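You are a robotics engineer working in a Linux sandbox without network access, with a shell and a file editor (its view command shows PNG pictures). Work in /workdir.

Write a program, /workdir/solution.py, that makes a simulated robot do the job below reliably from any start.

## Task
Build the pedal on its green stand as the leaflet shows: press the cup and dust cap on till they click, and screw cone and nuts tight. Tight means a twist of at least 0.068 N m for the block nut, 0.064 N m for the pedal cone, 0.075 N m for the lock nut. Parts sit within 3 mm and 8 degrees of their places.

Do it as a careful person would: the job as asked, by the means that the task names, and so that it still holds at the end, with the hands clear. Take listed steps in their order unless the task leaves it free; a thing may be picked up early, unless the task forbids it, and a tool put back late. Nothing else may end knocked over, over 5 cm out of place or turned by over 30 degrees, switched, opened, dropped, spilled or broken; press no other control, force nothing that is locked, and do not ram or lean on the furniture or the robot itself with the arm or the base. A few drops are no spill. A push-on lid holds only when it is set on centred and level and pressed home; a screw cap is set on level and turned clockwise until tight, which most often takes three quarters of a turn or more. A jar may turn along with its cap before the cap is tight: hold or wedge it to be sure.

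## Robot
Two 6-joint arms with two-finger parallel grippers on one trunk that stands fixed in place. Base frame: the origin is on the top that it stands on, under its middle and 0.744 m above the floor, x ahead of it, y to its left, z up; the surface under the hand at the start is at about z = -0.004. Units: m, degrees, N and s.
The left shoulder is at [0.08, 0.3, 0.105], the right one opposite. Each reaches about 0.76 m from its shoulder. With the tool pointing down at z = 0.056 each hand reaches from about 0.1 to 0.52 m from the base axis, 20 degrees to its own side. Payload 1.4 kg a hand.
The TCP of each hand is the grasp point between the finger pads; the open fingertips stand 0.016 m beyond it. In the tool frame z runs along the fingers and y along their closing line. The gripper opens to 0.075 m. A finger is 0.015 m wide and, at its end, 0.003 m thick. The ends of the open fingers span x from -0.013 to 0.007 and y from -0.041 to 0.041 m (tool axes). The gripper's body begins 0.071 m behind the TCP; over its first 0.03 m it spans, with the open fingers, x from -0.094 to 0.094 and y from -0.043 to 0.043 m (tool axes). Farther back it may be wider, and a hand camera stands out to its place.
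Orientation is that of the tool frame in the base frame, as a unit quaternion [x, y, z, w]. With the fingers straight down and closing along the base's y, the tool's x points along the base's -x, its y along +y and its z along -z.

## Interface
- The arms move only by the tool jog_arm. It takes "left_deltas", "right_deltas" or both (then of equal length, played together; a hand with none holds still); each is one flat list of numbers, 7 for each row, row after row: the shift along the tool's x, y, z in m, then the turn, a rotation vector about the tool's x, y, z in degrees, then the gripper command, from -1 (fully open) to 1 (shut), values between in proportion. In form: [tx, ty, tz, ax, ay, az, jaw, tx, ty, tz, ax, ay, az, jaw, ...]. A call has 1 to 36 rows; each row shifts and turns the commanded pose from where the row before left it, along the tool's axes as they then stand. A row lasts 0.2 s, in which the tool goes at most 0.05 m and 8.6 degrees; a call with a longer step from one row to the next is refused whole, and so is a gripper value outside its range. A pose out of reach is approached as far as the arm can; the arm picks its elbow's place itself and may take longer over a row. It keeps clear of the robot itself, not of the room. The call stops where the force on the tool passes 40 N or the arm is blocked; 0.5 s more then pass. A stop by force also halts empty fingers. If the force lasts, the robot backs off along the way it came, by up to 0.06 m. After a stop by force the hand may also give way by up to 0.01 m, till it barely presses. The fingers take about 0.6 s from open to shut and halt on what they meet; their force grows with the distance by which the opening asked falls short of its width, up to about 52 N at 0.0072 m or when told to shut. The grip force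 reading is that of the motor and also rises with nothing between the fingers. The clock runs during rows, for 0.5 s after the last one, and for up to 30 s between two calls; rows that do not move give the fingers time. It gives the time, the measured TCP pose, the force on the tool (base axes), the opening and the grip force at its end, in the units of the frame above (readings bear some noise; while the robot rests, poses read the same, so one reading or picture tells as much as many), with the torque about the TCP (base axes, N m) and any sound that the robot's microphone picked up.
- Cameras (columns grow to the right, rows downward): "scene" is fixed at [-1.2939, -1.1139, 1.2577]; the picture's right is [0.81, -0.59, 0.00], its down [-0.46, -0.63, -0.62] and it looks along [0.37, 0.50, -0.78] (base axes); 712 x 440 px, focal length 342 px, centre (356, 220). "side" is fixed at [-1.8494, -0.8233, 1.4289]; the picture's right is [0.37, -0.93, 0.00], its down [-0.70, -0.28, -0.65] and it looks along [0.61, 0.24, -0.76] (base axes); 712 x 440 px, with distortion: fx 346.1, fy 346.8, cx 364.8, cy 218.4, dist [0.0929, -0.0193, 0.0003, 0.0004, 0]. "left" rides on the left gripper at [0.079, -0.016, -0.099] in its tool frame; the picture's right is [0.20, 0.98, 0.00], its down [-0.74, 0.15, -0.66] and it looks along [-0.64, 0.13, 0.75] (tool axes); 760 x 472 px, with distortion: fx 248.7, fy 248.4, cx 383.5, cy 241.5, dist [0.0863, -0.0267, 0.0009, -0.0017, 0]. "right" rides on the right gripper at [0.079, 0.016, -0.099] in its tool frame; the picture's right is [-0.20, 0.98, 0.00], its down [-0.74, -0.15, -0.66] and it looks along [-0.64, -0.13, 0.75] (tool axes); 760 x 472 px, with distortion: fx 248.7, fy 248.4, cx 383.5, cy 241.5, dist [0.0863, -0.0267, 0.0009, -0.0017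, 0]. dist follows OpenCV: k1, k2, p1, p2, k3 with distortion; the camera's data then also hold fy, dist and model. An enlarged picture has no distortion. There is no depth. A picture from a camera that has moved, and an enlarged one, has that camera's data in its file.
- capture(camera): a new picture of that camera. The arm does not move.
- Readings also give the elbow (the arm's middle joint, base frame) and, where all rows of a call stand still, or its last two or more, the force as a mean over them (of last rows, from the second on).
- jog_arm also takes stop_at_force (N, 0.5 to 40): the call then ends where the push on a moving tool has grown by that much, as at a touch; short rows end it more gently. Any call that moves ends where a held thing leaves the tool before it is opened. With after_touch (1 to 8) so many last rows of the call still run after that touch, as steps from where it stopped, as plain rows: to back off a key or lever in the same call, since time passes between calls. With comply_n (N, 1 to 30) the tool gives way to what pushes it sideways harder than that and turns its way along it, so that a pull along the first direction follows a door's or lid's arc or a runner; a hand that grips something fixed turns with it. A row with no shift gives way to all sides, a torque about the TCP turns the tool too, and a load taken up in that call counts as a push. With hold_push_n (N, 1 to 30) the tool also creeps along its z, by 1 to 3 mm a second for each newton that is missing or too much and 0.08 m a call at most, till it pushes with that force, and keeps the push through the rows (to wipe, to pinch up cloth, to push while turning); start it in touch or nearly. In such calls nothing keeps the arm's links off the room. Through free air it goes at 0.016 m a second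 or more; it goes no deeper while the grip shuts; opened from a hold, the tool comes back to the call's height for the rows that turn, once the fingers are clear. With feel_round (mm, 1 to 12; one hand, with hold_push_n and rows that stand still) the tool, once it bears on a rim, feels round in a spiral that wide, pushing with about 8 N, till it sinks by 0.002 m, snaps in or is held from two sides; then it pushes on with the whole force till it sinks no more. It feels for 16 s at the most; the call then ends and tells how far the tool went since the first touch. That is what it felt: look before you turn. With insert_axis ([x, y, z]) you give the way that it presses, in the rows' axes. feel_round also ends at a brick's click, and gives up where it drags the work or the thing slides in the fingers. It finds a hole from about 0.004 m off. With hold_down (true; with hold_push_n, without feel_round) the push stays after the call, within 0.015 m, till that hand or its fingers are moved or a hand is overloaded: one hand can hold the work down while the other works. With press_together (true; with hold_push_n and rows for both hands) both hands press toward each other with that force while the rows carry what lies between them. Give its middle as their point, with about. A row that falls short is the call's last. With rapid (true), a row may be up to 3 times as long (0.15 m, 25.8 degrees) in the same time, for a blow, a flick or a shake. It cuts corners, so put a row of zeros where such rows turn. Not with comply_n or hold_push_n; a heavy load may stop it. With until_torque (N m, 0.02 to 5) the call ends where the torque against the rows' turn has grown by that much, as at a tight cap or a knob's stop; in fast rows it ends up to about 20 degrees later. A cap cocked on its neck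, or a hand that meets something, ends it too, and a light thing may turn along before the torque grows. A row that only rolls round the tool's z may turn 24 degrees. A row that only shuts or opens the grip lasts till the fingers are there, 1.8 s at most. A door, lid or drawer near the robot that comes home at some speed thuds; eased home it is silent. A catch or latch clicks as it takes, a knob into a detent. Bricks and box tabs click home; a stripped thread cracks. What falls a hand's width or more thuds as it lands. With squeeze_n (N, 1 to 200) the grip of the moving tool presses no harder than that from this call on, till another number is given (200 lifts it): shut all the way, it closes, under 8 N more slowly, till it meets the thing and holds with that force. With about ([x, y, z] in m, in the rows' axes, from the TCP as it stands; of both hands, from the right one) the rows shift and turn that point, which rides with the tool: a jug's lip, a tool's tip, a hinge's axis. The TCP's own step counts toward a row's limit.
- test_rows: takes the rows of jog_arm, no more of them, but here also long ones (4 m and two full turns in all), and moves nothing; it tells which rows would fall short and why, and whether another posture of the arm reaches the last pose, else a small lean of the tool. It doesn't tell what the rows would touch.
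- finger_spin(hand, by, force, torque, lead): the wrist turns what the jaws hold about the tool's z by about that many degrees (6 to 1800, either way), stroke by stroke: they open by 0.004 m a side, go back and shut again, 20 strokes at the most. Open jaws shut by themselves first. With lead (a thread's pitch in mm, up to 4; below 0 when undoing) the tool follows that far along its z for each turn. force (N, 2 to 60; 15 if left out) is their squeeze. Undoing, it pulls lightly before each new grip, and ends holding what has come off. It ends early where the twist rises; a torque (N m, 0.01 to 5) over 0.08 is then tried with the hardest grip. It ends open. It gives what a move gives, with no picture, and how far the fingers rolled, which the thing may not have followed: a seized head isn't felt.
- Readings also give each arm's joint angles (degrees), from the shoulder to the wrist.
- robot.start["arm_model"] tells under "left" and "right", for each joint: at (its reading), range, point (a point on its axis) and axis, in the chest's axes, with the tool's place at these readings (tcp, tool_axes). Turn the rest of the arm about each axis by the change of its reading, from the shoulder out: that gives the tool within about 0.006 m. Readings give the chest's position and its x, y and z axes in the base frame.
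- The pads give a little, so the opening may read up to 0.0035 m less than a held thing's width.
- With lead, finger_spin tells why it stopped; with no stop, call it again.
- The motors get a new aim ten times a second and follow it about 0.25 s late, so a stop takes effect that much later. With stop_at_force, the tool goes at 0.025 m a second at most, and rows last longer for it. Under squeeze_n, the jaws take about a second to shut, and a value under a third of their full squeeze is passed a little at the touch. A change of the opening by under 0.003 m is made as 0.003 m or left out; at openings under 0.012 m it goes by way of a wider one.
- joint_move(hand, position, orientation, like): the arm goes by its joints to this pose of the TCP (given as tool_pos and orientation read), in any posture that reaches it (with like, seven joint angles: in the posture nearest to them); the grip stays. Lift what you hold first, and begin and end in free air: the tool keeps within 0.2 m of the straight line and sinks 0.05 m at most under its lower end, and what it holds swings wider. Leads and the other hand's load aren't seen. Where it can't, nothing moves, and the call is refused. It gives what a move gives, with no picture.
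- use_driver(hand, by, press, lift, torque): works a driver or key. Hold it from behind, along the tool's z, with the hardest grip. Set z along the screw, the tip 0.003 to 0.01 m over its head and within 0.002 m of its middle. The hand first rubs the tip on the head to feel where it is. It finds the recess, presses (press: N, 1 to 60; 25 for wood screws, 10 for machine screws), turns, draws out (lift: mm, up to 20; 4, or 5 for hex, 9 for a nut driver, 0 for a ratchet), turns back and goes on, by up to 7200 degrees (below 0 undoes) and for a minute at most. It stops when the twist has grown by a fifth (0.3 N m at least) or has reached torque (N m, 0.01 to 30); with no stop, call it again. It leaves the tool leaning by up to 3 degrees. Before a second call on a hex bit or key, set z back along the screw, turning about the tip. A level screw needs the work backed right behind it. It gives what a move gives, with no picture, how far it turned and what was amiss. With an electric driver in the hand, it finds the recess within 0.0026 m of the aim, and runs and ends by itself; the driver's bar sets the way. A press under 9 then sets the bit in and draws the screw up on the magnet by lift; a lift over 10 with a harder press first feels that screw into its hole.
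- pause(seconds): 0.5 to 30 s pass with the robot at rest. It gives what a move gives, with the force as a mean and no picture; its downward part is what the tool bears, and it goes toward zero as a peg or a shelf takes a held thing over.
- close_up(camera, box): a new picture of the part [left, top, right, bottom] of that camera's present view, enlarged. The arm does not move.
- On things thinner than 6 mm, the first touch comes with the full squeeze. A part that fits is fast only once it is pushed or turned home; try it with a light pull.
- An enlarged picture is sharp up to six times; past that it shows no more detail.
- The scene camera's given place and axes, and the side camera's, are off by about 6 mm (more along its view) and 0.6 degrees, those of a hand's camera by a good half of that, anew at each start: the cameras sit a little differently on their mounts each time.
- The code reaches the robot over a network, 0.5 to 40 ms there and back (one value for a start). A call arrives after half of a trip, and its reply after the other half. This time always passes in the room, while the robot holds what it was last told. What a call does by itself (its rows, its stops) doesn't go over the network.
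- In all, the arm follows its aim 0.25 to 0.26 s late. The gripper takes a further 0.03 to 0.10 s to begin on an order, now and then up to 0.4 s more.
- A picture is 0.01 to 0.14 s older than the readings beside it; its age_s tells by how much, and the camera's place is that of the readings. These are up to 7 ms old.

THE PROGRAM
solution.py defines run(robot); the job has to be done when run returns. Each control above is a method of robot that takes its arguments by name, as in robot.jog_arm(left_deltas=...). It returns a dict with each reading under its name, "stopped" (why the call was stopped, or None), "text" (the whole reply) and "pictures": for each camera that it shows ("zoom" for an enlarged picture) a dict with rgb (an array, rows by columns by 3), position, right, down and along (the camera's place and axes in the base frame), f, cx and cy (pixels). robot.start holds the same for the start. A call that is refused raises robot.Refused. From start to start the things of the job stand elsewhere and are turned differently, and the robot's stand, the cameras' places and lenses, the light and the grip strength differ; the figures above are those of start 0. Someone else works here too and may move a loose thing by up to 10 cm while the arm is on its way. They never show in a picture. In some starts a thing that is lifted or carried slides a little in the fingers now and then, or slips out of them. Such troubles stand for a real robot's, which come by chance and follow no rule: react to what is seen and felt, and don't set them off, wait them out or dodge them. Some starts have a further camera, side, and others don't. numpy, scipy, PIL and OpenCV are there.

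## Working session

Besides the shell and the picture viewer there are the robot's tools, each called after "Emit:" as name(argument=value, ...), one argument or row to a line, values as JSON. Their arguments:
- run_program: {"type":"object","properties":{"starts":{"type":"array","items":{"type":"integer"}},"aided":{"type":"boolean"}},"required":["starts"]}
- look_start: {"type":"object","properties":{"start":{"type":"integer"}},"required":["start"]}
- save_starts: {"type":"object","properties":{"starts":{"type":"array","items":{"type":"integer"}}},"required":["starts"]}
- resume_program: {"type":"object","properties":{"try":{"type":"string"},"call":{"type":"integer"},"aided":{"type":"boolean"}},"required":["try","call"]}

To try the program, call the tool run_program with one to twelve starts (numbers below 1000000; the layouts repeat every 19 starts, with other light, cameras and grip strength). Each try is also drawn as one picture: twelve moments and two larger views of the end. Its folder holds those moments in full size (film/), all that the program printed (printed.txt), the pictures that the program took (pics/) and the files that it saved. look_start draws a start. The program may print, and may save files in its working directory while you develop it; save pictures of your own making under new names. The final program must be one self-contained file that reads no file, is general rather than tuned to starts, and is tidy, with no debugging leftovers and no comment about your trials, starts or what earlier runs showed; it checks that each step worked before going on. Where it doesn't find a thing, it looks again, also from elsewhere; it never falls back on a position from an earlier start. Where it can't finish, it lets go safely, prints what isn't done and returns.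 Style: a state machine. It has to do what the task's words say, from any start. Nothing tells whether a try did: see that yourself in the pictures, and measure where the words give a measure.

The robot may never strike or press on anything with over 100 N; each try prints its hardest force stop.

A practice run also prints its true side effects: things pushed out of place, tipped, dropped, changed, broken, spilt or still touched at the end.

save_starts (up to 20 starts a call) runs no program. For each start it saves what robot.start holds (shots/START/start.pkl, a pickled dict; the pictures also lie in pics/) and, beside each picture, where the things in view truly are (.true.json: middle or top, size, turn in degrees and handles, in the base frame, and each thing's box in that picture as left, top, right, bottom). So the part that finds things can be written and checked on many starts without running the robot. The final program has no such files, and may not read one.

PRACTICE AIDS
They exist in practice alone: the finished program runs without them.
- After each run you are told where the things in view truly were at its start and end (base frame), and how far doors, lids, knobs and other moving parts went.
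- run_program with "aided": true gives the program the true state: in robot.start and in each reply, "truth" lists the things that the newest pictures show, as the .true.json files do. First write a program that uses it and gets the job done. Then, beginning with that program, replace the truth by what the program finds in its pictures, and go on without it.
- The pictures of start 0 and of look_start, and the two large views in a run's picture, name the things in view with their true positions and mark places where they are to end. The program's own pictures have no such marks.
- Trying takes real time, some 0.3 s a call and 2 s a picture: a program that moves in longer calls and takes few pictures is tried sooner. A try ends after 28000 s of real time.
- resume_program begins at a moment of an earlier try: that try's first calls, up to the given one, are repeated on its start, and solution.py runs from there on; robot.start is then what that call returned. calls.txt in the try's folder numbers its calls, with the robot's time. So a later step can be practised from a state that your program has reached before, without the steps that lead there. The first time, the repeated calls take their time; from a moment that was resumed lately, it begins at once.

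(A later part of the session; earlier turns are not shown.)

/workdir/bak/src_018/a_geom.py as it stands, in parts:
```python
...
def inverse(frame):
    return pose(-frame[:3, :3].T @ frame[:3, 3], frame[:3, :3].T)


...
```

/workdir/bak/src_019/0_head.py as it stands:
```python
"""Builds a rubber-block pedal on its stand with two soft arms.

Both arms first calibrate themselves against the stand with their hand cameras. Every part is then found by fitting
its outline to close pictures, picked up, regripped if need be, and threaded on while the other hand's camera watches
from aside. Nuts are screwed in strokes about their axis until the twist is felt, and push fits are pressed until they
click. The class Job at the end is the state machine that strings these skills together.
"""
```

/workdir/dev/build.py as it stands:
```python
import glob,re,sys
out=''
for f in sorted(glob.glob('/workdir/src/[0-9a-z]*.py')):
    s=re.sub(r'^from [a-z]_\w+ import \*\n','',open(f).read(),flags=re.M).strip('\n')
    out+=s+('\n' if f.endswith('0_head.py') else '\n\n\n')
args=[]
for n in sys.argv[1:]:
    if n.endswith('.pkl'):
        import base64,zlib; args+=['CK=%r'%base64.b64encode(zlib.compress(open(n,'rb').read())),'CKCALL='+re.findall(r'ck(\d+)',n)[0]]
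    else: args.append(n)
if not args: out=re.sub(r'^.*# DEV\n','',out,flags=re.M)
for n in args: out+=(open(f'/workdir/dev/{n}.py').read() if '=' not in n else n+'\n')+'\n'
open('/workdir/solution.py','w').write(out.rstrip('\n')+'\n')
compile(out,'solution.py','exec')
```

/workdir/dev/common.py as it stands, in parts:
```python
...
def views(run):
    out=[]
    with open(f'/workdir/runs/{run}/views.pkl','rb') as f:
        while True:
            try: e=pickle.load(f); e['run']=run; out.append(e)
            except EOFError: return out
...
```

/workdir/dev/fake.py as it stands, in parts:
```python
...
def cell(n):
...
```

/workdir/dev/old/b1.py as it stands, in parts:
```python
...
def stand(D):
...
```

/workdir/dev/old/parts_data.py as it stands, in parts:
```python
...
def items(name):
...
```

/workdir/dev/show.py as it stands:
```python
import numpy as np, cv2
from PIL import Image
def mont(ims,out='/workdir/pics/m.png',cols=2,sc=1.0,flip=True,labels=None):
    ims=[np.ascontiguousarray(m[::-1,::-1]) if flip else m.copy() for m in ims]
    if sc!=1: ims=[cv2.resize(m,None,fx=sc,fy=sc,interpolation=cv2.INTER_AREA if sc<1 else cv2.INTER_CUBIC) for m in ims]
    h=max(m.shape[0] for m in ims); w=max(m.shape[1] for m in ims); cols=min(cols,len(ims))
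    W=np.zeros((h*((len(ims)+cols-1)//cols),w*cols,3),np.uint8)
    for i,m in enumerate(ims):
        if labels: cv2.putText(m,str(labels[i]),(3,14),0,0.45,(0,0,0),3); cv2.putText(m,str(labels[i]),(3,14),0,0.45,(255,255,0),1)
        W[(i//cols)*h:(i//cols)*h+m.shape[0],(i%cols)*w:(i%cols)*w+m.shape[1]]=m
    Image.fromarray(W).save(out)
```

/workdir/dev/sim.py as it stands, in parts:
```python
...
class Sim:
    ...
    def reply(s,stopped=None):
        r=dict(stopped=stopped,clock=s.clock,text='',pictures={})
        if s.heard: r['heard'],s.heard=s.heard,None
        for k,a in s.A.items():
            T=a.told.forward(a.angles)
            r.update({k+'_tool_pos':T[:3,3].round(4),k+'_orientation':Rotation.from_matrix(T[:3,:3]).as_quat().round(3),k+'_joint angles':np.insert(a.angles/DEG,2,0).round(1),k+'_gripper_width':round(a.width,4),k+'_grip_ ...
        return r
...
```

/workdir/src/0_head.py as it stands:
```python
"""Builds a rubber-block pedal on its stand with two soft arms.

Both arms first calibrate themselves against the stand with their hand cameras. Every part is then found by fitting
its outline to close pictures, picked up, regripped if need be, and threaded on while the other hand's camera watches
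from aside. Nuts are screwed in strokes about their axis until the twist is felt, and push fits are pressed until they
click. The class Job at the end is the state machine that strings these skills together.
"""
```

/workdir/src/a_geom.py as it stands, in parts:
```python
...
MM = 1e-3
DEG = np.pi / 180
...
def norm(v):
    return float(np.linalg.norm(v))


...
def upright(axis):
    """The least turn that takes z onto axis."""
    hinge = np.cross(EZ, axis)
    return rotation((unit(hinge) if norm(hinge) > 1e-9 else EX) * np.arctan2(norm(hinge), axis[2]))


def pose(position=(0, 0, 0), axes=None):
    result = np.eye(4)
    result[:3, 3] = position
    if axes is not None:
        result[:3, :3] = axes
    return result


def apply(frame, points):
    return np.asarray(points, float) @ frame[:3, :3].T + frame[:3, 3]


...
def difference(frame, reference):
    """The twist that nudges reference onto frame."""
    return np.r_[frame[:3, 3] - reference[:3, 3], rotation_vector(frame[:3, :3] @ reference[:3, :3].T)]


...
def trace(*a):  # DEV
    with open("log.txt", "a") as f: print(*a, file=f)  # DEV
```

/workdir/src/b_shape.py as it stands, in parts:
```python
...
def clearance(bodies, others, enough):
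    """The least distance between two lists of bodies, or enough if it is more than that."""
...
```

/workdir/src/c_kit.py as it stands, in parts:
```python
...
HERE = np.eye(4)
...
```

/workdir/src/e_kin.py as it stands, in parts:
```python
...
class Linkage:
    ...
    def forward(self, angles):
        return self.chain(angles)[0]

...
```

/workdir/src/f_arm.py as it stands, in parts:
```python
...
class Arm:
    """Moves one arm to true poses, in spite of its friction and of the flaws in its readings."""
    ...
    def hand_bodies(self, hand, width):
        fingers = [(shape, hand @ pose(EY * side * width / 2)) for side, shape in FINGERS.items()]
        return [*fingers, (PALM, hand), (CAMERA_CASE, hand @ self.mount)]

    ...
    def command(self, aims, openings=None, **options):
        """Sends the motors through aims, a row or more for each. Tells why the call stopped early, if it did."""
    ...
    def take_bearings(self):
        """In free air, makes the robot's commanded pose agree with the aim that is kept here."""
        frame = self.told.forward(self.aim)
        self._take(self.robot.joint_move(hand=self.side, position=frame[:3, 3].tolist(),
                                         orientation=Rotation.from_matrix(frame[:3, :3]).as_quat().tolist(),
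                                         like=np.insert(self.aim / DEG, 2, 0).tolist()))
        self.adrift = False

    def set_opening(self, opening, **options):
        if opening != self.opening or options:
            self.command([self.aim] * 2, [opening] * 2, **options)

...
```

View /workdir/pics/m.png

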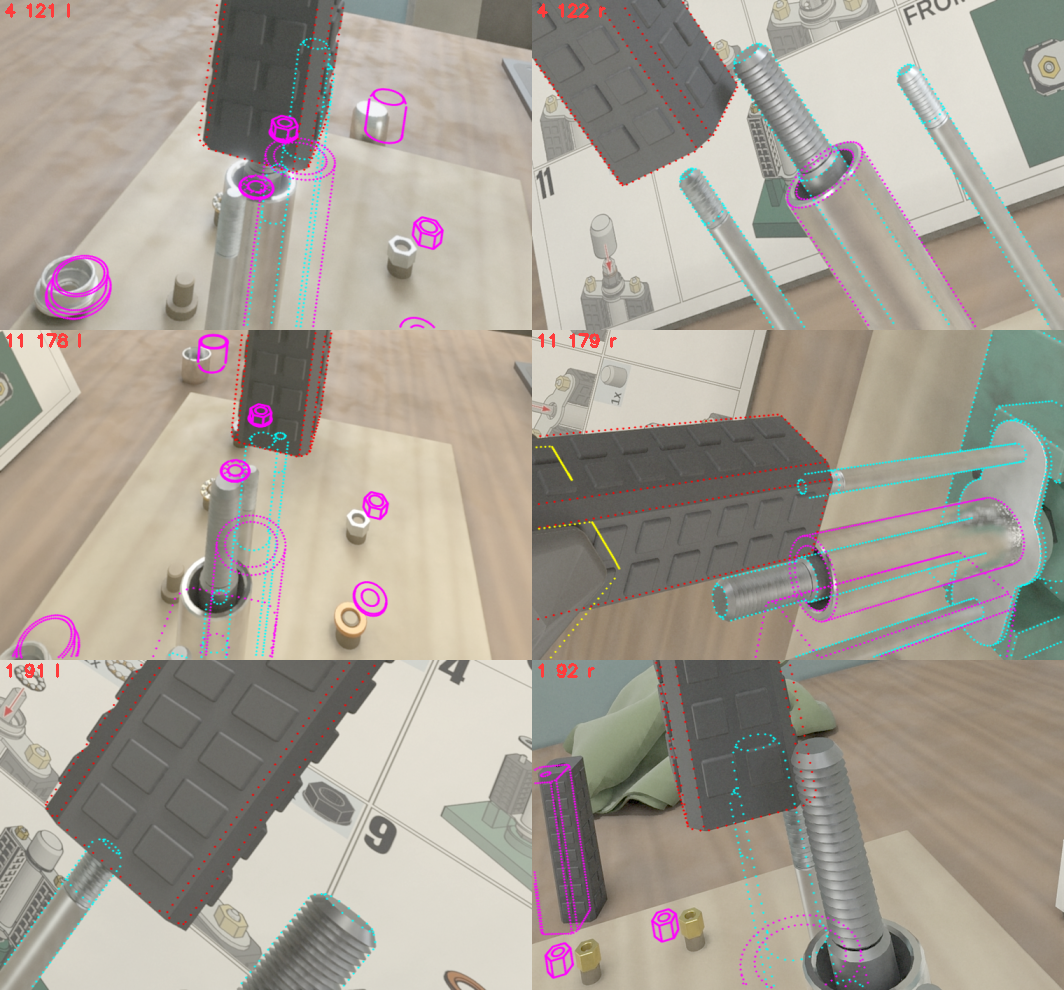

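```bash
cd /workdir && python3 dev/tr.py 019_start4 114 122 tread -a | grep -v "^\[" | cut -c1-110; python3 dev/tr.py 019_start11 169 175 tread -a | grep -v "^\["| cut -c1-110;  python3 dev/tr.py 019_start1 84 90 tread -a | grep -v "^\["| cut -c1-110; sed -n '/^def swung/,$p' src/d_view.py | tail -n +7; sed -n '/^def best_fit/,/^def [a-z_]*(/p' src/g_find.py
```

```text
 part 114 left 0.55/301 [0.4 -0.1 -0.1] T(-31 -5 foot 170 tilt 3 yaw 0)
 hold True 0.0234 [41.21 0.02 57.7] [-0.7 0. -0.71]
 part 115 left 0.51/111 [-0. 0. -0.] T(-31 -5 foot 170 tilt 3 yaw 0)
 pedal 116 right 0.77/267 [-0.3 -0.1 -0.8] T(-31 -5 foot 170 tilt 3 yaw 0)
 part 116 right 0.72/104 [-4.1 4.9 -1.7] T(-31 -5 foot 170 tilt 3 yaw 0)
 pedal 115 left 0.33/105 [-0.5 0.8 -0.2] T(-31 -5 foot 170 tilt 3 yaw 0)
 at [-38.1 0.7 168.7] lean [2.6 0.6] yaw -90.0  T(-31 -5 foot 170 tilt 3 yaw 0)
 part 117 left 0.49/130 [-0. -0.1 0.] T(-21 -2 foot 157 tilt 2 yaw 0)
 pedal 118 right 0.77/289 [0.1 -0.2 -0.] T(-21 -2 foot 157 tilt 2 yaw 0)
 part 118 right 0.72/130 [-1.2 1.7 -1.1] T(-21 -2 foot 157 tilt 2 yaw 0)
 pedal 117 left 0.27/127 [0.9 -1.4 0.6] T(-21 -2 foot 157 tilt 2 yaw 0)
 at [-26.4 6.2 154.4] lean [0.3 -1.9] yaw -90.5  T(-21 -2 foot 157 tilt 2 yaw 0)
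 part 119 left 0.50/130 [-0. -0.1 0.] T(-20 -3 foot 158 tilt 1 yaw 0)
 pedal 120 right 0.78/289 [0. -0.1 0.] T(-20 -3 foot 158 tilt 1 yaw 0)
 part 120 right 0.73/127 [-0.2 0.5 -0.4] T(-20 -3 foot 158 tilt 1 yaw 0)
 pedal 119 left 0.26/124 [0.6 -1. 0.4] T(-20 -3 foot 158 tilt 1 yaw 0)
 at [-25.7 5.5 154.6] lean [0.1 -1.5] yaw -90.3  T(-20 -3 foot 158 tilt 1 yaw 0)
 part 121 left 0.50/130 [-0. -0. 0.] T(-20 -4 foot 158 tilt 1 yaw 1)
 pedal 122 right 0.78/289 [0. -0.1 0.] T(-20 -4 foot 158 tilt 1 yaw 1)
 part 122 right 0.72/127 [-0. 0.1 0.1] T(-20 -4 foot 158 tilt 1 yaw 1)
 pedal 121 left 0.29/107 [0.7 -1.1 0.5] T(-20 -4 foot 158 tilt 1 yaw 1)
 at [-25.1 4.5 154.8] lean [0.0 -1.1] yaw -89.9  T(-20 -4 foot 158 tilt 1 yaw 1)
 part 169 left 0.66/295 [-0.4 0.8 0.2] T(24 2 foot 178 tilt 2 yaw 177)
 hold True 0.0223 [40.89 -0.21 58.73] [-0.64 0.01 -0.77]
 part 170 left 0.67/139 [-0.1 0. 0.1] T(24 2 foot 178 tilt 2 yaw 178)
 pedal 171 right 0.73/433 [-1.3 -2.3 0.1] T(24 2 foot 178 tilt 2 yaw 178)
 part 171 right 0.71/169 [-7.8 7.5 -7.5] T(24 2 foot 178 tilt 2 yaw 178)
 pedal 170 left 0.14/117 [1.4 -1.8 1.3] T(24 2 foot 178 tilt 2 yaw 178)
 at [19.4 10.5 172.2] lean [-0.7 -1.6] yaw -3.0  T(24 2 foot 178 tilt 2 yaw 178)
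 part 174 left 0.67/137 [-0.1 0. 0.1] T(35 -5 foot 161 tilt 1 yaw -177)
 pedal 175 right 0.69/532 [0.2 -0.2 0.2] T(35 -5 foot 161 tilt 1 yaw -177)
 part 175 right 0.74/242 [2. -2.1 -1.4] T(35 -5 foot 161 tilt 1 yaw -177)
 pedal 174 left 0.23/145 [-1.3 1.7 -1.1] T(35 -5 foot 161 tilt 1 yaw -177)
 at [30.4 1.5 154.5] lean [-0.8 0.8] yaw 3.0  T(35 -5 foot 161 tilt 1 yaw -177)
 part 84 right 0.63/266 [0.1 0. 0.] T(-23 -2 foot 160 tilt 2 yaw -91)
 hold True 0.022 [54.3 -1.22 42.83] [-0.85 0.01 -0.53]
 part 86 right 0.61/103 [0.1 0. 0.1] T(-23 -2 foot 160 tilt 2 yaw -91)
 pedal 85 left 0.61/118 [0.8 -0.8 -1.4] T(-23 -2 foot 160 tilt 2 yaw -91)
 part 85 left 0.64/106 [-0.1 0.5 -1.7] T(-23 -2 foot 160 tilt 2 yaw -91)
 pedal 86 right 0.80/88 [-0.1 0.2 0.] T(-23 -2 foot 160 tilt 2 yaw -91)
 at [-22.0 -0.9 159.9] lean [-2.3 -0.1] yaw -0.7  T(-23 -2 foot 160 tilt 2 yaw -91)
 part 88 right 0.63/93 [0.2 -0. 0.1] T(-28 -3 foot 157 tilt 1 yaw -90)
 pedal 87 left 0.61/118 [0.1 -0.1 -0.1] T(-28 -3 foot 157 tilt 1 yaw -90)
 part 87 left 0.70/110 [0.8 7.3 -1.2] T(-28 -3 foot 157 tilt 1 yaw -90)
 pedal 88 right 0.28/76 [-0. -0.2 0.] T(-28 -3 foot 157 tilt 1 yaw -90)
 at [-27.7 6.0 154.6] lean [0.3 -0.9] yaw 0.0  T(-28 -3 foot 157 tilt 1 yaw -90)
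 part 90 right 0.61/95 [0.1 -0. 0.1] T(-29 -8 foot 156 tilt 1 yaw -90)
 pedal 89 left 0.59/117 [0. -0.1 -0.] T(-29 -8 foot 156 tilt 1 yaw -90)
 part 89 left 0.69/112 [-0. 0.2 -0.4] T(-29 -8 foot 156 tilt 1 yaw -90)
 pedal 90 right 0.24/91 [0. 0.1 -0.] T(-29 -8 foot 156 tilt 1 yaw -90)
 at [-28.5 0.1 153.7] lean [0.6 0.6] yaw -0.3  T(-29 -8 foot 156 tilt 1 yaw -90)
def best_fit(view, bodies, guesses, reach, doubt, tries=3, middle=None):
    """Slides each guessed frame over the picture by up to reach pixels, and fits the likeliest places."""
    middle = bodies[0][0].middle if middle is None else middle
    pixels = max(shape.radius for shape, _ in bodies) * view.focal[0] / norm(apply(guesses[0], middle) - view.eye)
    cell = int(np.clip(round(pixels / 35), 2, 4))
    places = [(score, guess, swung(view, guess, apply(guess, middle), shift)) for guess in guesses
              for score, shift in view.slide(placed(bodies, guess), reach, cell, tries)]
    places.sort(key=lambda place: -place[0])
    fits = [fit_edges([view], bodies, frame, doubt(guess), guess, (2.5 * cell, 2 * cell, 4, 3, 2))
            for _, guess, frame in places[:tries]]
    best = max(fits, key=lambda fit: fit.merit, default=Fit(guesses[0]))
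    if best.score == 0:
        return best
    loosened = fit_edges([view], bodies, best.frame, doubt(best.expected), best.expected, (7 * cell, 4 * cell, 2 * cell, 4, 2))
    return max(best, loosened, key=lambda fit: fit.merit)


def find_stand(view):
```

```bash
cd /workdir
python3 dev/en.py '019_*' 'barrel|plate|nut|cup|cage|washer|cap' | sort -k2,2 -s | cut -c1-190
```

```text
0 barrel p63 | z167 l90/r86 e(0 0 1)t1 IN -> z56 l65/r67 e(0 0 -0)t0
1 barrel p61 | z167 l91/r81 e(0 0 -0)t0 IN -> z56 l65/r64 e(-0 0 0)t0
10 barrel p59 | z168 l89/r68 e(-0 1 0)t0 IN -> z56 l69 e(0 2 -0)t0
11 barrel p81 | z167 l90/r74 e(-1 0 -0)t1 IN -> z56 l68/r56 e(0 2 -0)t0
14 barrel p231 | z167 l89/r83 e(-1 -0 -1)t1 IN -> z56 l68 e(-1 -0 0)t0
15 barrel p60 | z166 l90/r47 e(0 2 2)t1 IN -> z57 l66 e(-0 -1 1)t1
16 barrel p69 | z166 l90/r77 e(-1 0 0)t1 IN -> z56 l67/r46 e(0 2 0)t0
2 barrel p65 | z168 l89/r79 e(0 0 -0)t0 IN -> z56 l65/r76 e(0 -1 0)t0
4 barrel p63 | z168 l78/r56 e(0 0 -1)t1 IN -> z56 l63 e(1 -0 -1)t1
5 barrel p67 | z169 l92/r77 e(-1 1 0)t2 IN -> z56 l68 e(-1 1 -0)t0
6 barrel p168 | z168 l92/r77 e(-1 -0 0)t1 IN -> z56 l74/r50 e(0 1 0)t1
7 barrel p65 | z167 l86/r79 e(-0 1 2)t1 IN -> z56 l64/r57 e(0 0 -0)t0
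0 cage p314 | z169 l50/r54 e(0 1 -1)t3 IN -> z151 l49/r53 e(0 1 -1)t2
10 cage p264 | z168 l49/r38 e(0 -2 -1)t3 IN -> z151 l51/r34 e(0 -2 -0)t1
11 cage p399 | z168 l53/r50 e(0 -0 -1)t1 IN -> z151 l50/r52 e(0 0 -1)t2
4 cage p570 | z168 l50/r40 e(-1 -2 -2)t1 IN -> z150 l47/r39 e(0 -2 -2)t1
10 cap p326 | z167 r70/l76 e(-1 0 -1)t1+ IN | z147 r63/l75 e(0 0 -0)t1 IN -> z142 r68/l62 e(0 1 -1)t1
0 cup p264 | z166 r61/l56 e(-0 1 0)t6 IN -> z138 r60/l47 e(0 -1 -0)t1
10 cup p230 | z166 l57/r51 e(0 -0 0)t1 IN -> z134 l56/r59 e(-0 -0 -0)t0
11 cup p348 | z167 r56/l51 e(-0 0 0)t6+ IN -> z134 r62/l61 e(1 0 -1)t1
4 cup p537 | z167 l57/r54 e(-0 -0 -1)t1 IN -> z134 l56/r53 e(-1 0 -1)t1
6 cup p507 | z167 r55/l54 e(1 -0 1)t2 IN -> z133 r51/l55 e(0 -1 -1)t1
0 nut p206 | z152 l86/r70 e(-0 -1 0)t2 IN -> z143 l82/r71 e(-0 -0 -1)t0
0 nut p238 | z150 l85/r78 e(0 1 -0)t1+ IN -> z143 l83/r64 e(0 0 -1)t0
10 nut p168 | z151 l85/r73 e(0 1 -1)t2 IN -> z143 l81/r73 e(-0 1 -1)t0
10 nut p201 | z150 l84/r62 e(1 0 -0)t1++ IN -> z143 l81/r66 e(1 0 -1)t0
11 nut p260 | z149 l81/r70 e(-0 1 -0)t2+ IN -> z143 l83/r68 e(-1 1 -1)t0
11 nut p316 | z150 l82/r59 e(1 -1 -1)t2 IN -> z143 l79/r64 e(0 -1 -1)t0
4 nut p479 | z151 l86/r60 e(0 1 -1)t2+ IN -> z143 l81/r55 e(0 0 -1)t0
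4 nut p514 | z151 l83/r75 e(-0 -0 -1)t3 IN -> z143 l83/r71 e(-0 0 -1)t0
6 nut p445 | z150 l89/r52 e(1 -0 -0)t2 IN -> z143 l84/r70 e(0 -1 0)t0
6 nut p479 | z150 l86/r76 e(1 -1 -1)t1 IN -> z143 l86/r74 e(-0 -1 0)t0
0 plate p170 | z167 r76/l73 e(-0 0 -1)t1+ IN | z149 r76/l73 e(0 0 0)t0++ IN -> z140 r75/l73 e(0 0 -0)t0
10 plate p135 | z168 r66/l76 e(-0 1 -0)t180+ IN | z151 r67/l75 e(0 -0 -0)t180+ IN -> z141 r67/l72 e(0 -0 -1)t180
11 plate p219 | z168 l83/r69 e(0 -0 0)t0+ IN | z149 l77/r67 e(1 -0 -1)t0 IN -> z137 l72/r72 e(-0 -0 -1)t1
4 plate p439 | z168 l76/r67 e(-0 -1 -1)t0+ IN | z149 l72/r68 e(-0 -1 -0)t0 IN -> z141 l70/r68 e(-1 -0 -0)t1
6 plate p406 | z167 l80/r69 e(-0 -0 0)t1+ IN | z150 l77/r65 e(0 -1 0)t0 IN -> z143 l74/r78 e(-0 -1 0)t1
0 washer p338 | z166 l63/r37 e(1 0 -1)t6 IN -> z154 l59/r56 e(1 1 0)t7
10 washer p291 | z167 l63/r30 e(1 -2 1)t2+++ IN -> z154 l54/r34 e(1 -2 1)t8
4 washer p599 | z167 l70/r49 e(0 0 -1)t1 IN -> z154 l65/r54 e(1 -0 -1)t1
```

```bash
cd /workdir && dev/st 019_start0 | tail -1 | cut -c1-520; dev/st 019_start2 | tail -1 | cut -c1-420;  dev/st 019_start5 | tail -2 | cut -c1-520; python3 dev/tr.py 019_start4 619 641 "dust cap" -a | grep -v "^\[\|visit" | cut -c1-130
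```

```text
 pick70 <the fingers missed the dust cap p365> recov7 pick32 <the dust cap is not where it was p368> recov18 find13 pick22 <the dust cap is not where it was p373> recov6 find10 pick17 <the dust cap is not where it was p377> recov6 find9 pick!1147 jog_arm {'stopped': 'stopped in row 32 (left hand): the forc 19 <the left arm was stopped: stopped in row 32 (left hand): the force on the t p379> recov25 pick69 <the fingers missed the dust cap p386> finis13 <END p386> [1209 1646s 2454w 235c p386]
 pick63 put_o0 regri76 <the fingers missed the end plate p172> recov3 put_o0 regri88 <the fingers missed the end plate p179> recov11 put_o0 regri65 <the fingers missed the end plate p187> recov3 put_o0 regri0 <the end plate cannot be regripped p187> recov4 put_o0 regri60 <the fingers missed the end plate p195> recov!708 jog_arm {'stopped': 'stopped in row 8 (right hand): the force 10 put_o0 regri0 <the right arm has 
Refused: it found no way there; nothing moved
 find13 pick70 <the fingers missed the tread block p202> recov!616 jog_arm {'stopped': 'stopped in row 3 (right hand): the force 7 pick5 <Refused(it found no way there; nothing moved p202> recov10 pick60 <the fingers missed the tread block p209> recov8 pick70 <the fingers missed the tread block p217> recov8 pick62 <the fingers missed the tread block p223> recov17 pick70 <the fingers missed the tread block p230> finis17 <END p230> [827 1133s 1643w 155c p230]
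 part 619 left 0.78/207 [0.8 0.9 1.3] T(298 -11 foot -12 tilt 0 yaw -85)
 part 620 left 0.65/206 [3.4 -2.4 2.3] T(298 -11 foot -12 tilt 0 yaw -85)
 part 621 left 0.59/207 [0.9 -1.5 0.2] T(298 -11 foot -12 tilt 0 yaw -85)
 part 622 left 0.60/207 [-1.3 2.1 -0.5] T(298 -11 foot -12 tilt 0 yaw -85)
 part 623 left 0.59/208 [1.4 -2.1 0.5] T(298 -11 foot -12 tilt 0 yaw -85)
 part 624 left 0.59/208 [-0.1 0.1 -0.3] T(298 -11 foot -12 tilt 0 yaw -85)
 grasp left [-117.62 30.73 68.11 -5.09 -8.85 -0.05] width 0.0 0.0260 0.1
 part 625 left 0.69/209 [-0.6 2.4 -2.2] T(298 -11 foot -12 tilt 0 yaw -85)
 part 626 left 0.49/207 [1.4 1.4 -1.] T(298 -11 foot -12 tilt 0 yaw -85)
 part 627 left 0.00/1 T(298 -11 foot -12 tilt 0 yaw -85)
 part 628 left 0.00/1 T(298 -11 foot -12 tilt 0 yaw -85)
 part 629 left 0.00/1 T(298 -11 foot -12 tilt 0 yaw -85)
 part 630 left 0.00/1 T(298 -11 foot -12 tilt 0 yaw -85)
 grasp left [-367.26 351.58 -70.48 -28.12 -38.96 -13.19] width 0.0 0.0260 0.1
 sight 631 right 0.3 [2.4 2.8 -0.7 0.4 0.3 -0.2] T(298 -11 foot -12 tilt 0 yaw -85)
 stand moved 0.5 [-2. -3.5 0. 0. 0. 0.6]
 sight 633 right 0.4 [1. -0.5 -0.7 0.4 0.5 0.5] T(298 -11 foot -12 tilt 0 yaw -85)
 stand moved 0.4 [0.5 0.4 0. 0. 0. -0.4]
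 part 634 left 0.00/1 T(298 -11 foot -12 tilt 0 yaw -85)
 part 635 left 0.00/1 T(298 -11 foot -12 tilt 0 yaw -85)
 patch 637 [297. -10. 8.] ['dust cap0 1.6 (m0.9 e0.9 f0.6 d0.0)', 'dust cap90 1.3 (m0.6 e0.9 f0.6 d-0.1)']
 FOUND dust cap [302.0 -9.2 -0.3] [-0.0 -0. 1.]
 part 638 left 0.00/1 T(298 -11 foot -12 tilt 0 yaw -85)
 part 639 left 0.00/1 T(298 -11 foot -12 tilt 0 yaw -85)
 patch 641 [298. -10. 8.] ['dust cap0 1.6 (m0.8 e0.9 f0.5 d0.0)', 'dust cap180 1.1 (m0.4 e0.9 f0.5 d0.0)']
 FOUND dust cap [300.1 -9.2 -1.1] [0. -0. 1.]
```

```bash
cd /workdir && ls runs/019_start4 | grep -v "^ck"; sed -n '1606,1612p' runs/019_start4/calls.txt | cut -c1-260; cd dev; python3 - <<'E'
from common import *
for run,ns in (('019_start4',range(619,641)),('019_start0',range(359,380,2)),('019_start2',range(165,173)),('019_start5',range(195,203))):
    V={e['n']:e for e in views(run)}; print(run)
    for n in ns:
        if n in V: e=V[n]; print(n,e['side'][0],e['call'],(e['angles']/DEG).round(0),(e['hand'][:3,3]/MM).round(0))
E
```

```text
calls.txt
film
film.png
log.txt
pics
printed.txt
solution.py
views.pkl
1606 1871.2 s jog_arm
1607 1872.5 s jog_arm
1608 1882.4 s jog_arm
1609 1883.1 s jog_arm
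1610 1883.1 s close_up
1611 1885.5 s jog_arm
1612 1890.5 s jog_arm
019_start4
619 l 1610 [72. 24. 69. 60. 81. -0.] [203. -77. 153.]
620 l 1619 [74. 20. 98. 32. 83. -0.] [193. -90.  49.]
621 l 1627 [ 71.  20. 104.  26.  78.  -4.] [183. -85.  25.]
622 l 1634 [ 70.  20. 104.  26.  78.  -5.] [178. -75.  24.]
623 l 1641 [ 72.  20. 104.  26.  80.  -3.] [184. -87.  24.]
624 l 1648 [ 72.  20. 104.  26.  80.  -3.] [183. -85.  23.]
625 l 1658 [ 69. -11.  96.  87.  69. -11.] [ -11. -193.  200.]
626 l 1668 [121. -18. 133.  30.  75.  38.] [  35. -416.   87.]
627 l 1677 [ 92. -43. 146.  59.  58.   6.] [ -77. -322.   75.]
628 l 1684 [111. -18. 131.  57.  64.  16.] [ -45. -363.   81.]
629 l 1691 [111. -18. 131.  57.  64.  16.] [ -45. -363.   81.]
630 l 1698 [111. -18. 131.  57.  64.  16.] [ -45. -363.   81.]
631 r 1707 [ 68.  13.  78.  72.  73. -17.] [  40. -128.  171.]
632 r 1708 [ 68.  13.  78.  72.  73. -17.] [  40. -128.  171.]
633 r 1710 [ 68.  13.  79.  73.  73. -17.] [  45. -125.  168.]
634 l 1715 [ 80.  31.  44.  49. 105.   3.] [303. -43. 265.]
635 l 1716 [ 80.  31.  44.  49. 105.   3.] [303. -43. 265.]
636 r 1724 [  6. -15. 108.  78.  88.  68.] [301.  30. 162.]
637 r 1725 [  6. -15. 108.  78.  88.  68.] [301.  30. 162.]
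638 l 1729 [80. 36. 50. 45. 96. -2.] [324. -54. 191.]
639 l 1730 [80. 36. 50. 45. 96. -2.] [324. -54. 191.]
640 r 1737 [  8. -22. 105.  73.  86. -59.] [358.  60. 207.]
019_start0
359 l 1041 [ 63.  29.  59.  63.  82. -14.] [234.  74. 161.]
361 l 1058 [ 64.  27.  87.  36.  83. -13.] [245.  69.  47.]
363 l 1072 [ 64.  28.  87.  36.  83. -13.] [245.  70.  47.]
365 l 1089 [ 42. -21.  77.  87.  93.   6.] [  54. -152.  311.]
367 l 1100 [-17. -47. 137. -15.  62. -70.] [-184. -160.  384.]
369 r 1112 [ 51.  -7. 107.  78. 117.   5.] [293.  98. 155.]
371 l 1118 [-65.  18. 146. -20. 106. -92.] [-269. -526.  -46.]
373 r 1127 [ 29. -15. 110.  70.  93. -37.] [299. 149. 156.]
375 l 1133 [-116.   -3.  127.   28.   83. -117.] [ -84. -694.   67.]
377 r 1143 [ 46. -12. 111.  66.  86. -98.] [211.  77. 147.]
379 r 1157 [39. 21. 74. 57. 55. 12.] [ 68.  14. 178.]
019_start2
165 l 511 [ 34. -38. 107.  19.  60.  51.] [115. -38. 414.]
166 r 514 [ 35. -25. 158. -84.  57.  82.] [201.   3. 336.]
167 r 522 [ 45. -18. 152. -82.  66.  77.] [166. -23. 342.]
168 r 530 [ 49. -17. 149. -79.  69.  75.] [155. -35. 350.]
169 r 537 [ 49. -14. 149. -84.  69.  75.] [152. -37. 348.]
170 r 544 [ 49. -16. 149. -81.  68.  74.] [153. -37. 347.]
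171 r 551 [ 49. -16. 148. -80.  69.  75.] [153. -37. 349.]
172 l 560 [ 35. -38. 107.  19.  60.  51.] [116. -39. 414.]
019_start5
196 r 573 [ 74.  31.  61.  82.  98. -94.] [  63. -104.  145.]
197 r 582 [ 73.  35.  74.  67.  98. -96.] [  53. -106.   56.]
198 r 590 [ 73.  35.  78.  63.  98. -96.] [  52. -107.   37.]
199 r 597 [ 73.  35.  78.  62.  98. -97.] [  49. -107.   36.]
200 r 604 [ 74.  35.  78.  63.  99. -96.] [  52. -106.   37.]
201 r 611 [ 74.  35.  78.  63.  98. -96.] [  53. -105.   36.]
202 r 625 [ 49.  13.  79.  58.  82. -79.] [ 57.  40. 192.]
```

```bash
cd /workdir && python3 dev/tr.py 019_start2 165 195 "end plate" | grep -v "^\[\|visit\|sight\|hold" | cut -c1-130;  python3 dev/tr.py 019_start5 85 96 "tread" | grep -v "^\[\|visit\|sight" | cut -c1-130; python3 dev/tr.py 019_start5 190 223 "tread" -a| grep -v "^\[\|visit\|sight\|pedal\| at " | awk '/ part/{c++; if(c%5!=0) next} {print}' | cut -c1-150; grep -h "grasp" runs/019_start*/log.txt | sed -E 's/\[ +/[/; s/ +/ /g' | awk '{gsub(/[\[\]]/,""); m=sqrt($3^2+$4^2+$5^2); printf "%.1f ", m}'
```

```text
 165l:.79
 166r:.77 167r:.73 168r:.68 169r:.65 170r:.69 171r:.69
 grasp right [-12.99 24.37 16.49 3.71 -0.97 -0.76] width 0.0 0.0184 0.0
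 172l:.78
 173r:.76 174r:.77 175r:.70 176r:.71 177r:.68 178r:.72
 grasp right [-12.6 16.31 18.72 2.48 -2.25 0.64] width 0.0 0.0184 0.1
 stand moved 0.5 [-11.4 3.2 0. 0. 0. 0.5]
 180l:.76
 181r:.74 182r:.72 183r:.75 184r:.68 185r:.74 186r:.74
 grasp right [-139.45 151.39 60.36 -18.14 -19.19 8.41] width 0.0 0.0184 0.0
 187l:.77
 189r:.75 190r:.75 191r:.76 192r:.75 193r:.75 194r:.75
 grasp right [-165.88 195.07 52.15 -17.17 -22.36 10.4] width 0.0006 0.0184 0.0
 !! 708 jog_arm {'stopped': 'stopped in row 8 (right hand): the force on the tool passed its limit at 62 N (the readings are from 
 85r:.82 86l:.64 86l?:.68 at [0.2 1.2 55.7] lean [0.3 -0.3] yaw -15.0  T(-143 91 foot 0 tilt 0 yaw 136)
 released
 87l:.65 88r:.49 at [0.2 0.4 54.4] lean [0.0 0.3] yaw -13.2  T(-143 91 foot 0 tilt 0 yaw 136)
 89l:.60 90l:.43 91l:.45 92l:.52 93l:.51 94l:.53
 grasp left [0.51 0.68 0.52 -1.7 -0.12 -0.27] width 0.0217 0.023 32.6
 95l:.52
 hold True 0.0217 [59.32 1.1 60.75] [-0.78 -0.01 -0.63]
 96l:.61
 hold True 0.0217 [58.65 0.83 61.75] [-0.78 -0.01 -0.63]
 !! 560 jog_arm {'heard': 'thud'}
 released
 patch 194 [45. -109. 8.] ['tread block90 1.5 (m0.7 e0.9 f0.9 d-0.5)', 'dust cap90 0.5 (m0.5 e0.3 f0.9 d-0.4)']
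 FOUND tread block [46.9 -111.0 -0.3] [-0.5 0.8 -0.]
 part 197 right 0.57/362 [0.1 0.8 2.5] T(41 -107 foot 0 tilt 90 yaw -147)
 grasp right [-25.4 -4.46 18.73 -2.35 0.23 -8.18] width 0.0174 0.023 32.3
Traceback (most recent call last):
 File "solution.py", line 2491, in run
 state = getattr(self, state.name.lower())()
 File "solution.py", line 2542, in pick
 self.handler.pick(self.part, descent)
 ~~~~~~~~~~~~~~~~~^^^^^^^^^^^^^^^^^^^^
 File "solution.py", line 1935, in pick
 self.take(part, descent)
 ~~~~~~~~~^^^^^^^^^^^^^^^
 File "solution.py", line 1892, in take
 self.cell.enter(descent)
 ~~~~~~~~~~~~~~~^^^^^^^^^
 File "solution.py", line 1300, in enter
 self.travel(arm, descent.above)
 ~~~~~~~~~~~^^^^^^^^^^^^^^^^^^^^
 File "solution.py", line 1294, in travel
 if not self.go_to_any(arm, [goal]):
 ~~~~~~~~~~~~~~^^^^^^^^^^^^^
 File "solution.py", line 1286, in go_to_any
 arm.take_bearings()
 ~~~~~~~~~~~~~~~~~^^
 File "solution.py", line 1063, in take_bearings
 self._take(self.robot.joint_move(hand=self.side, position=frame[:3, 3].tolist(),
 ~~~~~~~~~~~~~~~~~~~~~^^^^^^^^^^^^^^^^^^^^^^^^^^^^^^^^^^^^^^^^^^^^^^^^
 File "solution.py", line 2646, in call
 r=getattr(s.r,n)(**k); s.calls+=1; s.pics+=n in('capture','close_up'); s.clock=r.get('clock',s.clock)
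Refused: it found no way there; nothing moved

 stand moved 0.5 [0.2 -0.6 0. 0. 0. 0.3]
 part 203 right 0.54/362 [3.6 2.9 -0.4] T(46 -104 foot 0 tilt 90 yaw -147)
 part 208 right 0.60/362 [-0. -0. 0.] T(46 -104 foot 0 tilt 90 yaw -147)
 grasp right [-37.28 0.56 23.32 -4.69 1.55 -15.41] width 0.0 0.023 29.7
 part 215 right 0.69/343 [0. -0.1 0.] T(46 -104 foot 0 tilt 90 yaw -147)
 grasp right [-40.07 3.92 29. -5.18 1.1 -15.59] width 0.0 0.023 0.1
 part 220 right 0.66/362 [0.1 0. -0.1] T(46 -104 foot 0 tilt 90 yaw -147)
 grasp right [-39.37 2.49 29.45 -5.29 1.2 -15.35] width 0.0 0.023 42.2
 stand moved 0.5 [-0.2 0.8 0. 0. 0. 0.2]
1.1 1.3 2.6 0.8 0.5 1.2 2.4 0.4 2.2 75.5 72.2 1.0 0.6 2.6 1.6 0.7 1.0 1.8 0.5 1.5 0.6 0.5 1.7 1.2 0.8 0.6 1.1 2.1 2.3 1.3 2.2 0.7 0.8 0.4 1.6 0.6 25.6 1.1 2.9 1.4 0.7 3.3 1.1 0.7 1.2 1.4 1.3 1.2 4.0 1.5 0.4 32.2 27.8 214.5 261.3 0.7 4.4 3.7 2.7 1.7 0.5 0.9 0.5 1.4 0.8 1.5 139.3 513.3 0.8 3.1 1.0 1.4 6.1 31.9 44.0 49.6 49.2 45.6 1.4 0.7 0.2 4.0 1.7 1.3 0.7 1.3 1.4 3.7 1.1 
```

```bash
cd /workdir/dev && cat > cl.py <<'E'
from common import *
import fake
c=fake.cell(0); A=c.arms[0]
NAMES=['f','f','palm','cam','up','fore','wr']
def bodies(x):
    hand,w,mount,pts=x; A.mount=mount
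    return A.hand_bodies(hand,w)+[(s,pose(a,upright(b-a))) for s,a,b in zip(A.links,pts[1:],pts[2:])]
def gaps(e):
    L,R=map(bodies,e['arms']); G={}
    for i,a in enumerate(L):
        for j,b in enumerate(R):
            g=clearance([a],[b],.1); k=NAMES[i]+'-'+NAMES[j]
            if g<.1: G[k]=min(G.get(k,1e3),round(g/MM))
    for s,B in (('L',L),('R',R)):
        for i in (0,2,3,6):
            g=clearance([B[i]],[B[4]],.06)
            if g<.06: G[s+':'+NAMES[i]+'-up']=round(g/MM)
    return ' '.join('%s %d'%kv for kv in sorted(G.items(),key=lambda kv:kv[1])[:5])
if __name__=='__main__':
  for x in sys.argv[1:]:
    if not x.isdigit(): run=x; V={e['n']:e for e in views(x)}; continue
    e=V[min(k for k in V if k>=int(x))]; print(run[9:],e['n'],e['side'][0],(e['angles']/DEG).round(0),gaps(e))
E
python3 cl.py 019_start4 619 620 621 623 625 019_start0 359 361 363 365 019_start2 166 167 169 171 175 177 185 019_start5 196 198 201 208 215; echo ok; python3 cl.py 019_start10 128 130 132 019_start0 164 166 168 019_start11 118 120 122; grep -B1 "grasp right" ../runs/019_start{10,0,11}/log.txt | grep part | head -8 | cut -c1-70
```

```text
4 619 l [72. 24. 69. 60. 81. -0.] wr-f 5 wr-palm 29 palm-f 39 f-f 49 palm-palm 68
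4 620 l [74. 20. 98. 32. 83. -0.] wr-f 67 f-up 84 fore-f 90
4 621 l [ 71.  20. 104.  26.  78.  -4.] wr-f 78 f-up 92
4 623 l [ 72.  20. 104.  26.  80.  -3.] wr-f 78 f-up 89
4 625 l [ 69. -11.  96.  87.  69. -11.] L:cam-up 35
0 359 l [ 63.  29.  59.  63.  82. -14.] wr-f 14 palm-f 27 f-f 34 wr-palm 50 fore-f 54
0 361 l [ 64.  27.  87.  36.  83. -13.] wr-f 54 fore-f 81 palm-f 92
0 363 l [ 64.  28.  87.  36.  83. -13.] wr-f 55 fore-f 80 palm-f 91
0 365 l [ 42. -21.  77.  87.  93.   6.] 
2 166 r [ 35. -25. 158. -84.  57.  82.] R:wr-up 44 f-f 90
2 167 r [ 45. -18. 152. -82.  66.  77.] f-f 55
2 169 r [ 49. -14. 149. -84.  69.  75.] f-f 47 palm-f 87 cam-f 89
2 171 r [ 49. -16. 148. -80.  69.  75.] f-f 47 palm-f 88 cam-f 88
2 175 r [ 50. -23. 150. -74.  72.  73.] f-f 46 palm-f 90 cam-f 93
2 177 r [ 50. -23. 149. -72.  71.  73.] f-f 48 cam-f 89 palm-f 90
2 185 r [ 42. -22. 172. -78.  52.  62.] R:wr-up -2
5 196 r [ 74.  31.  61.  82.  98. -94.] f-wr 23 f-fore 48 palm-wr 50 L:cam-up 53 f-palm 57
5 198 r [ 73.  35.  78.  63.  98. -96.] f-fore 38 L:cam-up 53 f-wr 57 palm-fore 67 cam-fore 71
5 201 r [ 74.  35.  78.  63.  98. -96.] f-fore 38 L:cam-up 53 f-wr 57 palm-fore 67 cam-fore 72
5 208 r [ 73.  32.  81.  60.  97. -89.] f-fore 46 L:cam-up 53 f-wr 62 palm-fore 74 cam-fore 77
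5 215 r [ 71.  32.  80.  60.  97. -91.] f-fore 45 L:cam-up 53 f-wr 54 palm-fore 74 cam-fore 75
ok
10 128 r [-11. -46.  98.  63.  44.  79.] f-f 75
10 130 r [ 20. -46. 109.  44.  69.  95.] f-f 20 palm-f 74
10 132 r [ 24. -46. 109.  43.  74.  96.] f-f 18 palm-f 72
0 164 r [57. 62. 28. 48. 95. 12.] f-fore 48 f-wr 52 f-palm 63 palm-fore 99
0 166 r [57. 61. 41. 37. 95. 12.] f-fore 65 f-wr 72 f-palm 93
0 168 r [57. 61. 41. 37. 95. 13.] f-fore 65 f-wr 72 f-palm 93
11 118 l [ 69. -40. 146. -47.  60. -52.] f-f 32
11 120 l [ 69. -40. 146. -47.  61. -51.] f-f 32
11 123 l [ 56. -52. 157. -50.  50. -41.] 
../runs/019_start10/log.txt-   part  133 right 0.62/278 [-1.  -1.1 -0.
../runs/019_start10/log.txt-   part  324 right 0.77/205 [-0.2 -0.1 -0.
../runs/019_start0/log.txt-   part  168 right 0.84/326 [-0.2  0.2  0.2
../runs/019_start0/log.txt-   part  262 right 0.64/383 [ 0.1 -1.   0. 
../runs/019_start11/log.txt-   part  109 right 0.53/321 [-0.6 -1.3 -0.
../runs/019_start11/log.txt-   part  205 right 0.44/321 [0.1 0.6 0.8]
../runs/019_start11/log.txt-   part  346 right 0.67/380 [0.3 0.2 0. ]
```

```bash
cd /workdir
cat > dev/exp20.py <<'E'
import pickle
def run(robot):
    L,R=Arm(robot,'left'),Arm(robot,'right'); L.twin,R.twin=R,L; rng=np.random.default_rng(int(abs(robot.start['left_tool_pos'][0])*1e4)); out=[]
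    def go(arm,a):
        arm.aim=np.array(a,float)*DEG; arm.take_bearings()
    def rows(arm,path):
        F=[arm.told.forward(a) for a in path]
        return np.ravel([[*s[:3],*s[3:]/DEG,1-2*arm.opening/arm.WIDEST] for s in (difference(inverse(a)@b,HERE) for a,b in zip(F,F[1:]))]).tolist()
    def test(arm,goal):
        path=np.linspace(arm.aim,goal,37)
        try: r=robot.test_rows(**{arm.side+'_deltas':rows(arm,path)})
        except robot.Refused as e: r=dict(text='REFUSED '+str(e))
        out.append(dict(side=arm.side,path=path,twin=arm.twin.aim,w=(arm.opening,arm.twin.opening),reply={k:v for k,v in r.items() if k!='pictures'}))
    go(L,L.PARKED/DEG); go(R,R.PARKED/DEG)
    R.command([R.aim]); trace(R.reply['text']); trace(list(R.reply))
    R.command([np.array([35,-25,168,-84,57,82])*DEG]); trace(R.reply['text']); trace(R.angles/DEG, {k:v for k,v in R.reply.items() if k in('stopped','short')})
    R.command([R.aim]); trace(R.reply['text'][:300]); trace(R.angles/DEG)
    try: R.aim=R.angles; R.take_bearings(); trace('bearings ok')
    except robot.Refused as e: trace('refused',e)
    R.command([R.PARKED]*3); trace(R.reply['text'][:300]); trace(R.angles/DEG)
    go(R,R.PARKED/DEG)
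    for i in range(120): test(R,rng.uniform((-30,-55,140,-88,25,-115),(40,20,175,85,155,115))*DEG)
    for i in range(30): test(R,rng.uniform((-170,-55,40,-20,60,-90),(170,40,140,85,120,90))*DEG)
    for k,la in enumerate([L.PARKED/DEG,(35,-38,107,19,60,51),(60,-10,100,0,90,0),(70,10,80,60,80,-40),(50,-30,120,-30,70,80)]):
        try: go(L,la)
        except robot.Refused as e: trace('refused',la,e); continue
        L.set_opening([75,18,23,18,26][k]*MM); R.set_opening([75,36,40,20,44][k]*MM)
        P=rng.uniform((0,-40,45,-60,35,-105),(100,50,140,85,145,105),(6000,6))*DEG
        H=np.array([R.told.forward(a)[:3,3] for a in P]); target=apply(L.told.forward(L.aim),np.array([-20,0,-40])*MM)
        for a in rng.permutation(P[np.argsort(np.linalg.norm(H-target,axis=1))[:120]])[:70]: test(R,a)
    pickle.dump((out,{k:v for k,v in robot.start.items()}),open('tests.pkl','wb'))
E
python3 dev/build.py exp20
```

```text
(no output)
```

Emit:
run_program(
  starts=[0],
  aided=true,
)

```text
start 0: the program ran to its end; ended at 33 s after 449 calls; force stops 0; side effects: none; picture: runs/020_start0/film.png
truly, at the start (base frame, m): chrome barrel middle [0.477, 0.16, 0.048], turned -131.0 degrees; tread block middle [0.503, 0.237, 0.048], turned -54.0 degrees; tread block middle [0.622, 0.206, 0.036], turned -144.0 degrees; end plate middle [0.429, 0.249, 0.018], turned -131.0 degrees; ball cage middle [0.29, -0.055, 0.018], turned -131.0 degrees; block nut middle [0.507, 0.3, 0.017], turned -131.0 degrees; block nut middle [0.469, 0.333, 0.017], turned -131.0 degrees; pedal cup middle [0.409, 0.052, 0.015], turned -1.0 degrees; pedal cone middle [0.25, -0.1, 0.018], turned -131.0 degrees; dust cap middle [0.212, -0.184, 0.009], turned -3.0 degrees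; pedal stand middle [0.364, 0.106, 0.09], turned -131.0 degrees; rubber-block footpedal board middle [0.364, 0.106, 0.009], turned -131.0 degrees; leaflet middle [0.525, -0.121, 0.129], turned -129.0 degrees; green work shorts middle [0.723, 0.478, 0.029], its own corners (two of the hem, then the upper outer ends) [[0.761, 0.506, -0.003], [0.657, 0.584, -0.003], [0.589, 0.505, 0.002], [0.684, 0.388, -0.002]], the middle of its top edge [0.653, 0.513, -0.003], 18% lying open; sprung saddle board middle [0.349, 0.119, -0.278], turned -131.0 degrees
truly, at the end (base frame, m): chrome barrel middle [0.477, 0.16, 0.048], turned -131.0 degrees; tread block middle [0.503, 0.237, 0.048], turned -54.0 degrees; tread block middle [0.622, 0.206, 0.036], turned -144.0 degrees; end plate middle [0.429, 0.249, 0.018], turned -131.0 degrees; ball cage middle [0.29, -0.055, 0.018], turned -131.0 degrees; block nut middle [0.507, 0.3, 0.017], turned -131.0 degrees; block nut middle [0.469, 0.333, 0.017], turned -131.0 degrees; pedal cup middle [0.409, 0.052, 0.015], turned -1.0 degrees; leaflet middle [0.525, -0.121, 0.129], turned -129.0 degrees; pedal stand middle [0.364, 0.106, 0.09], turned -131.0 degrees
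```

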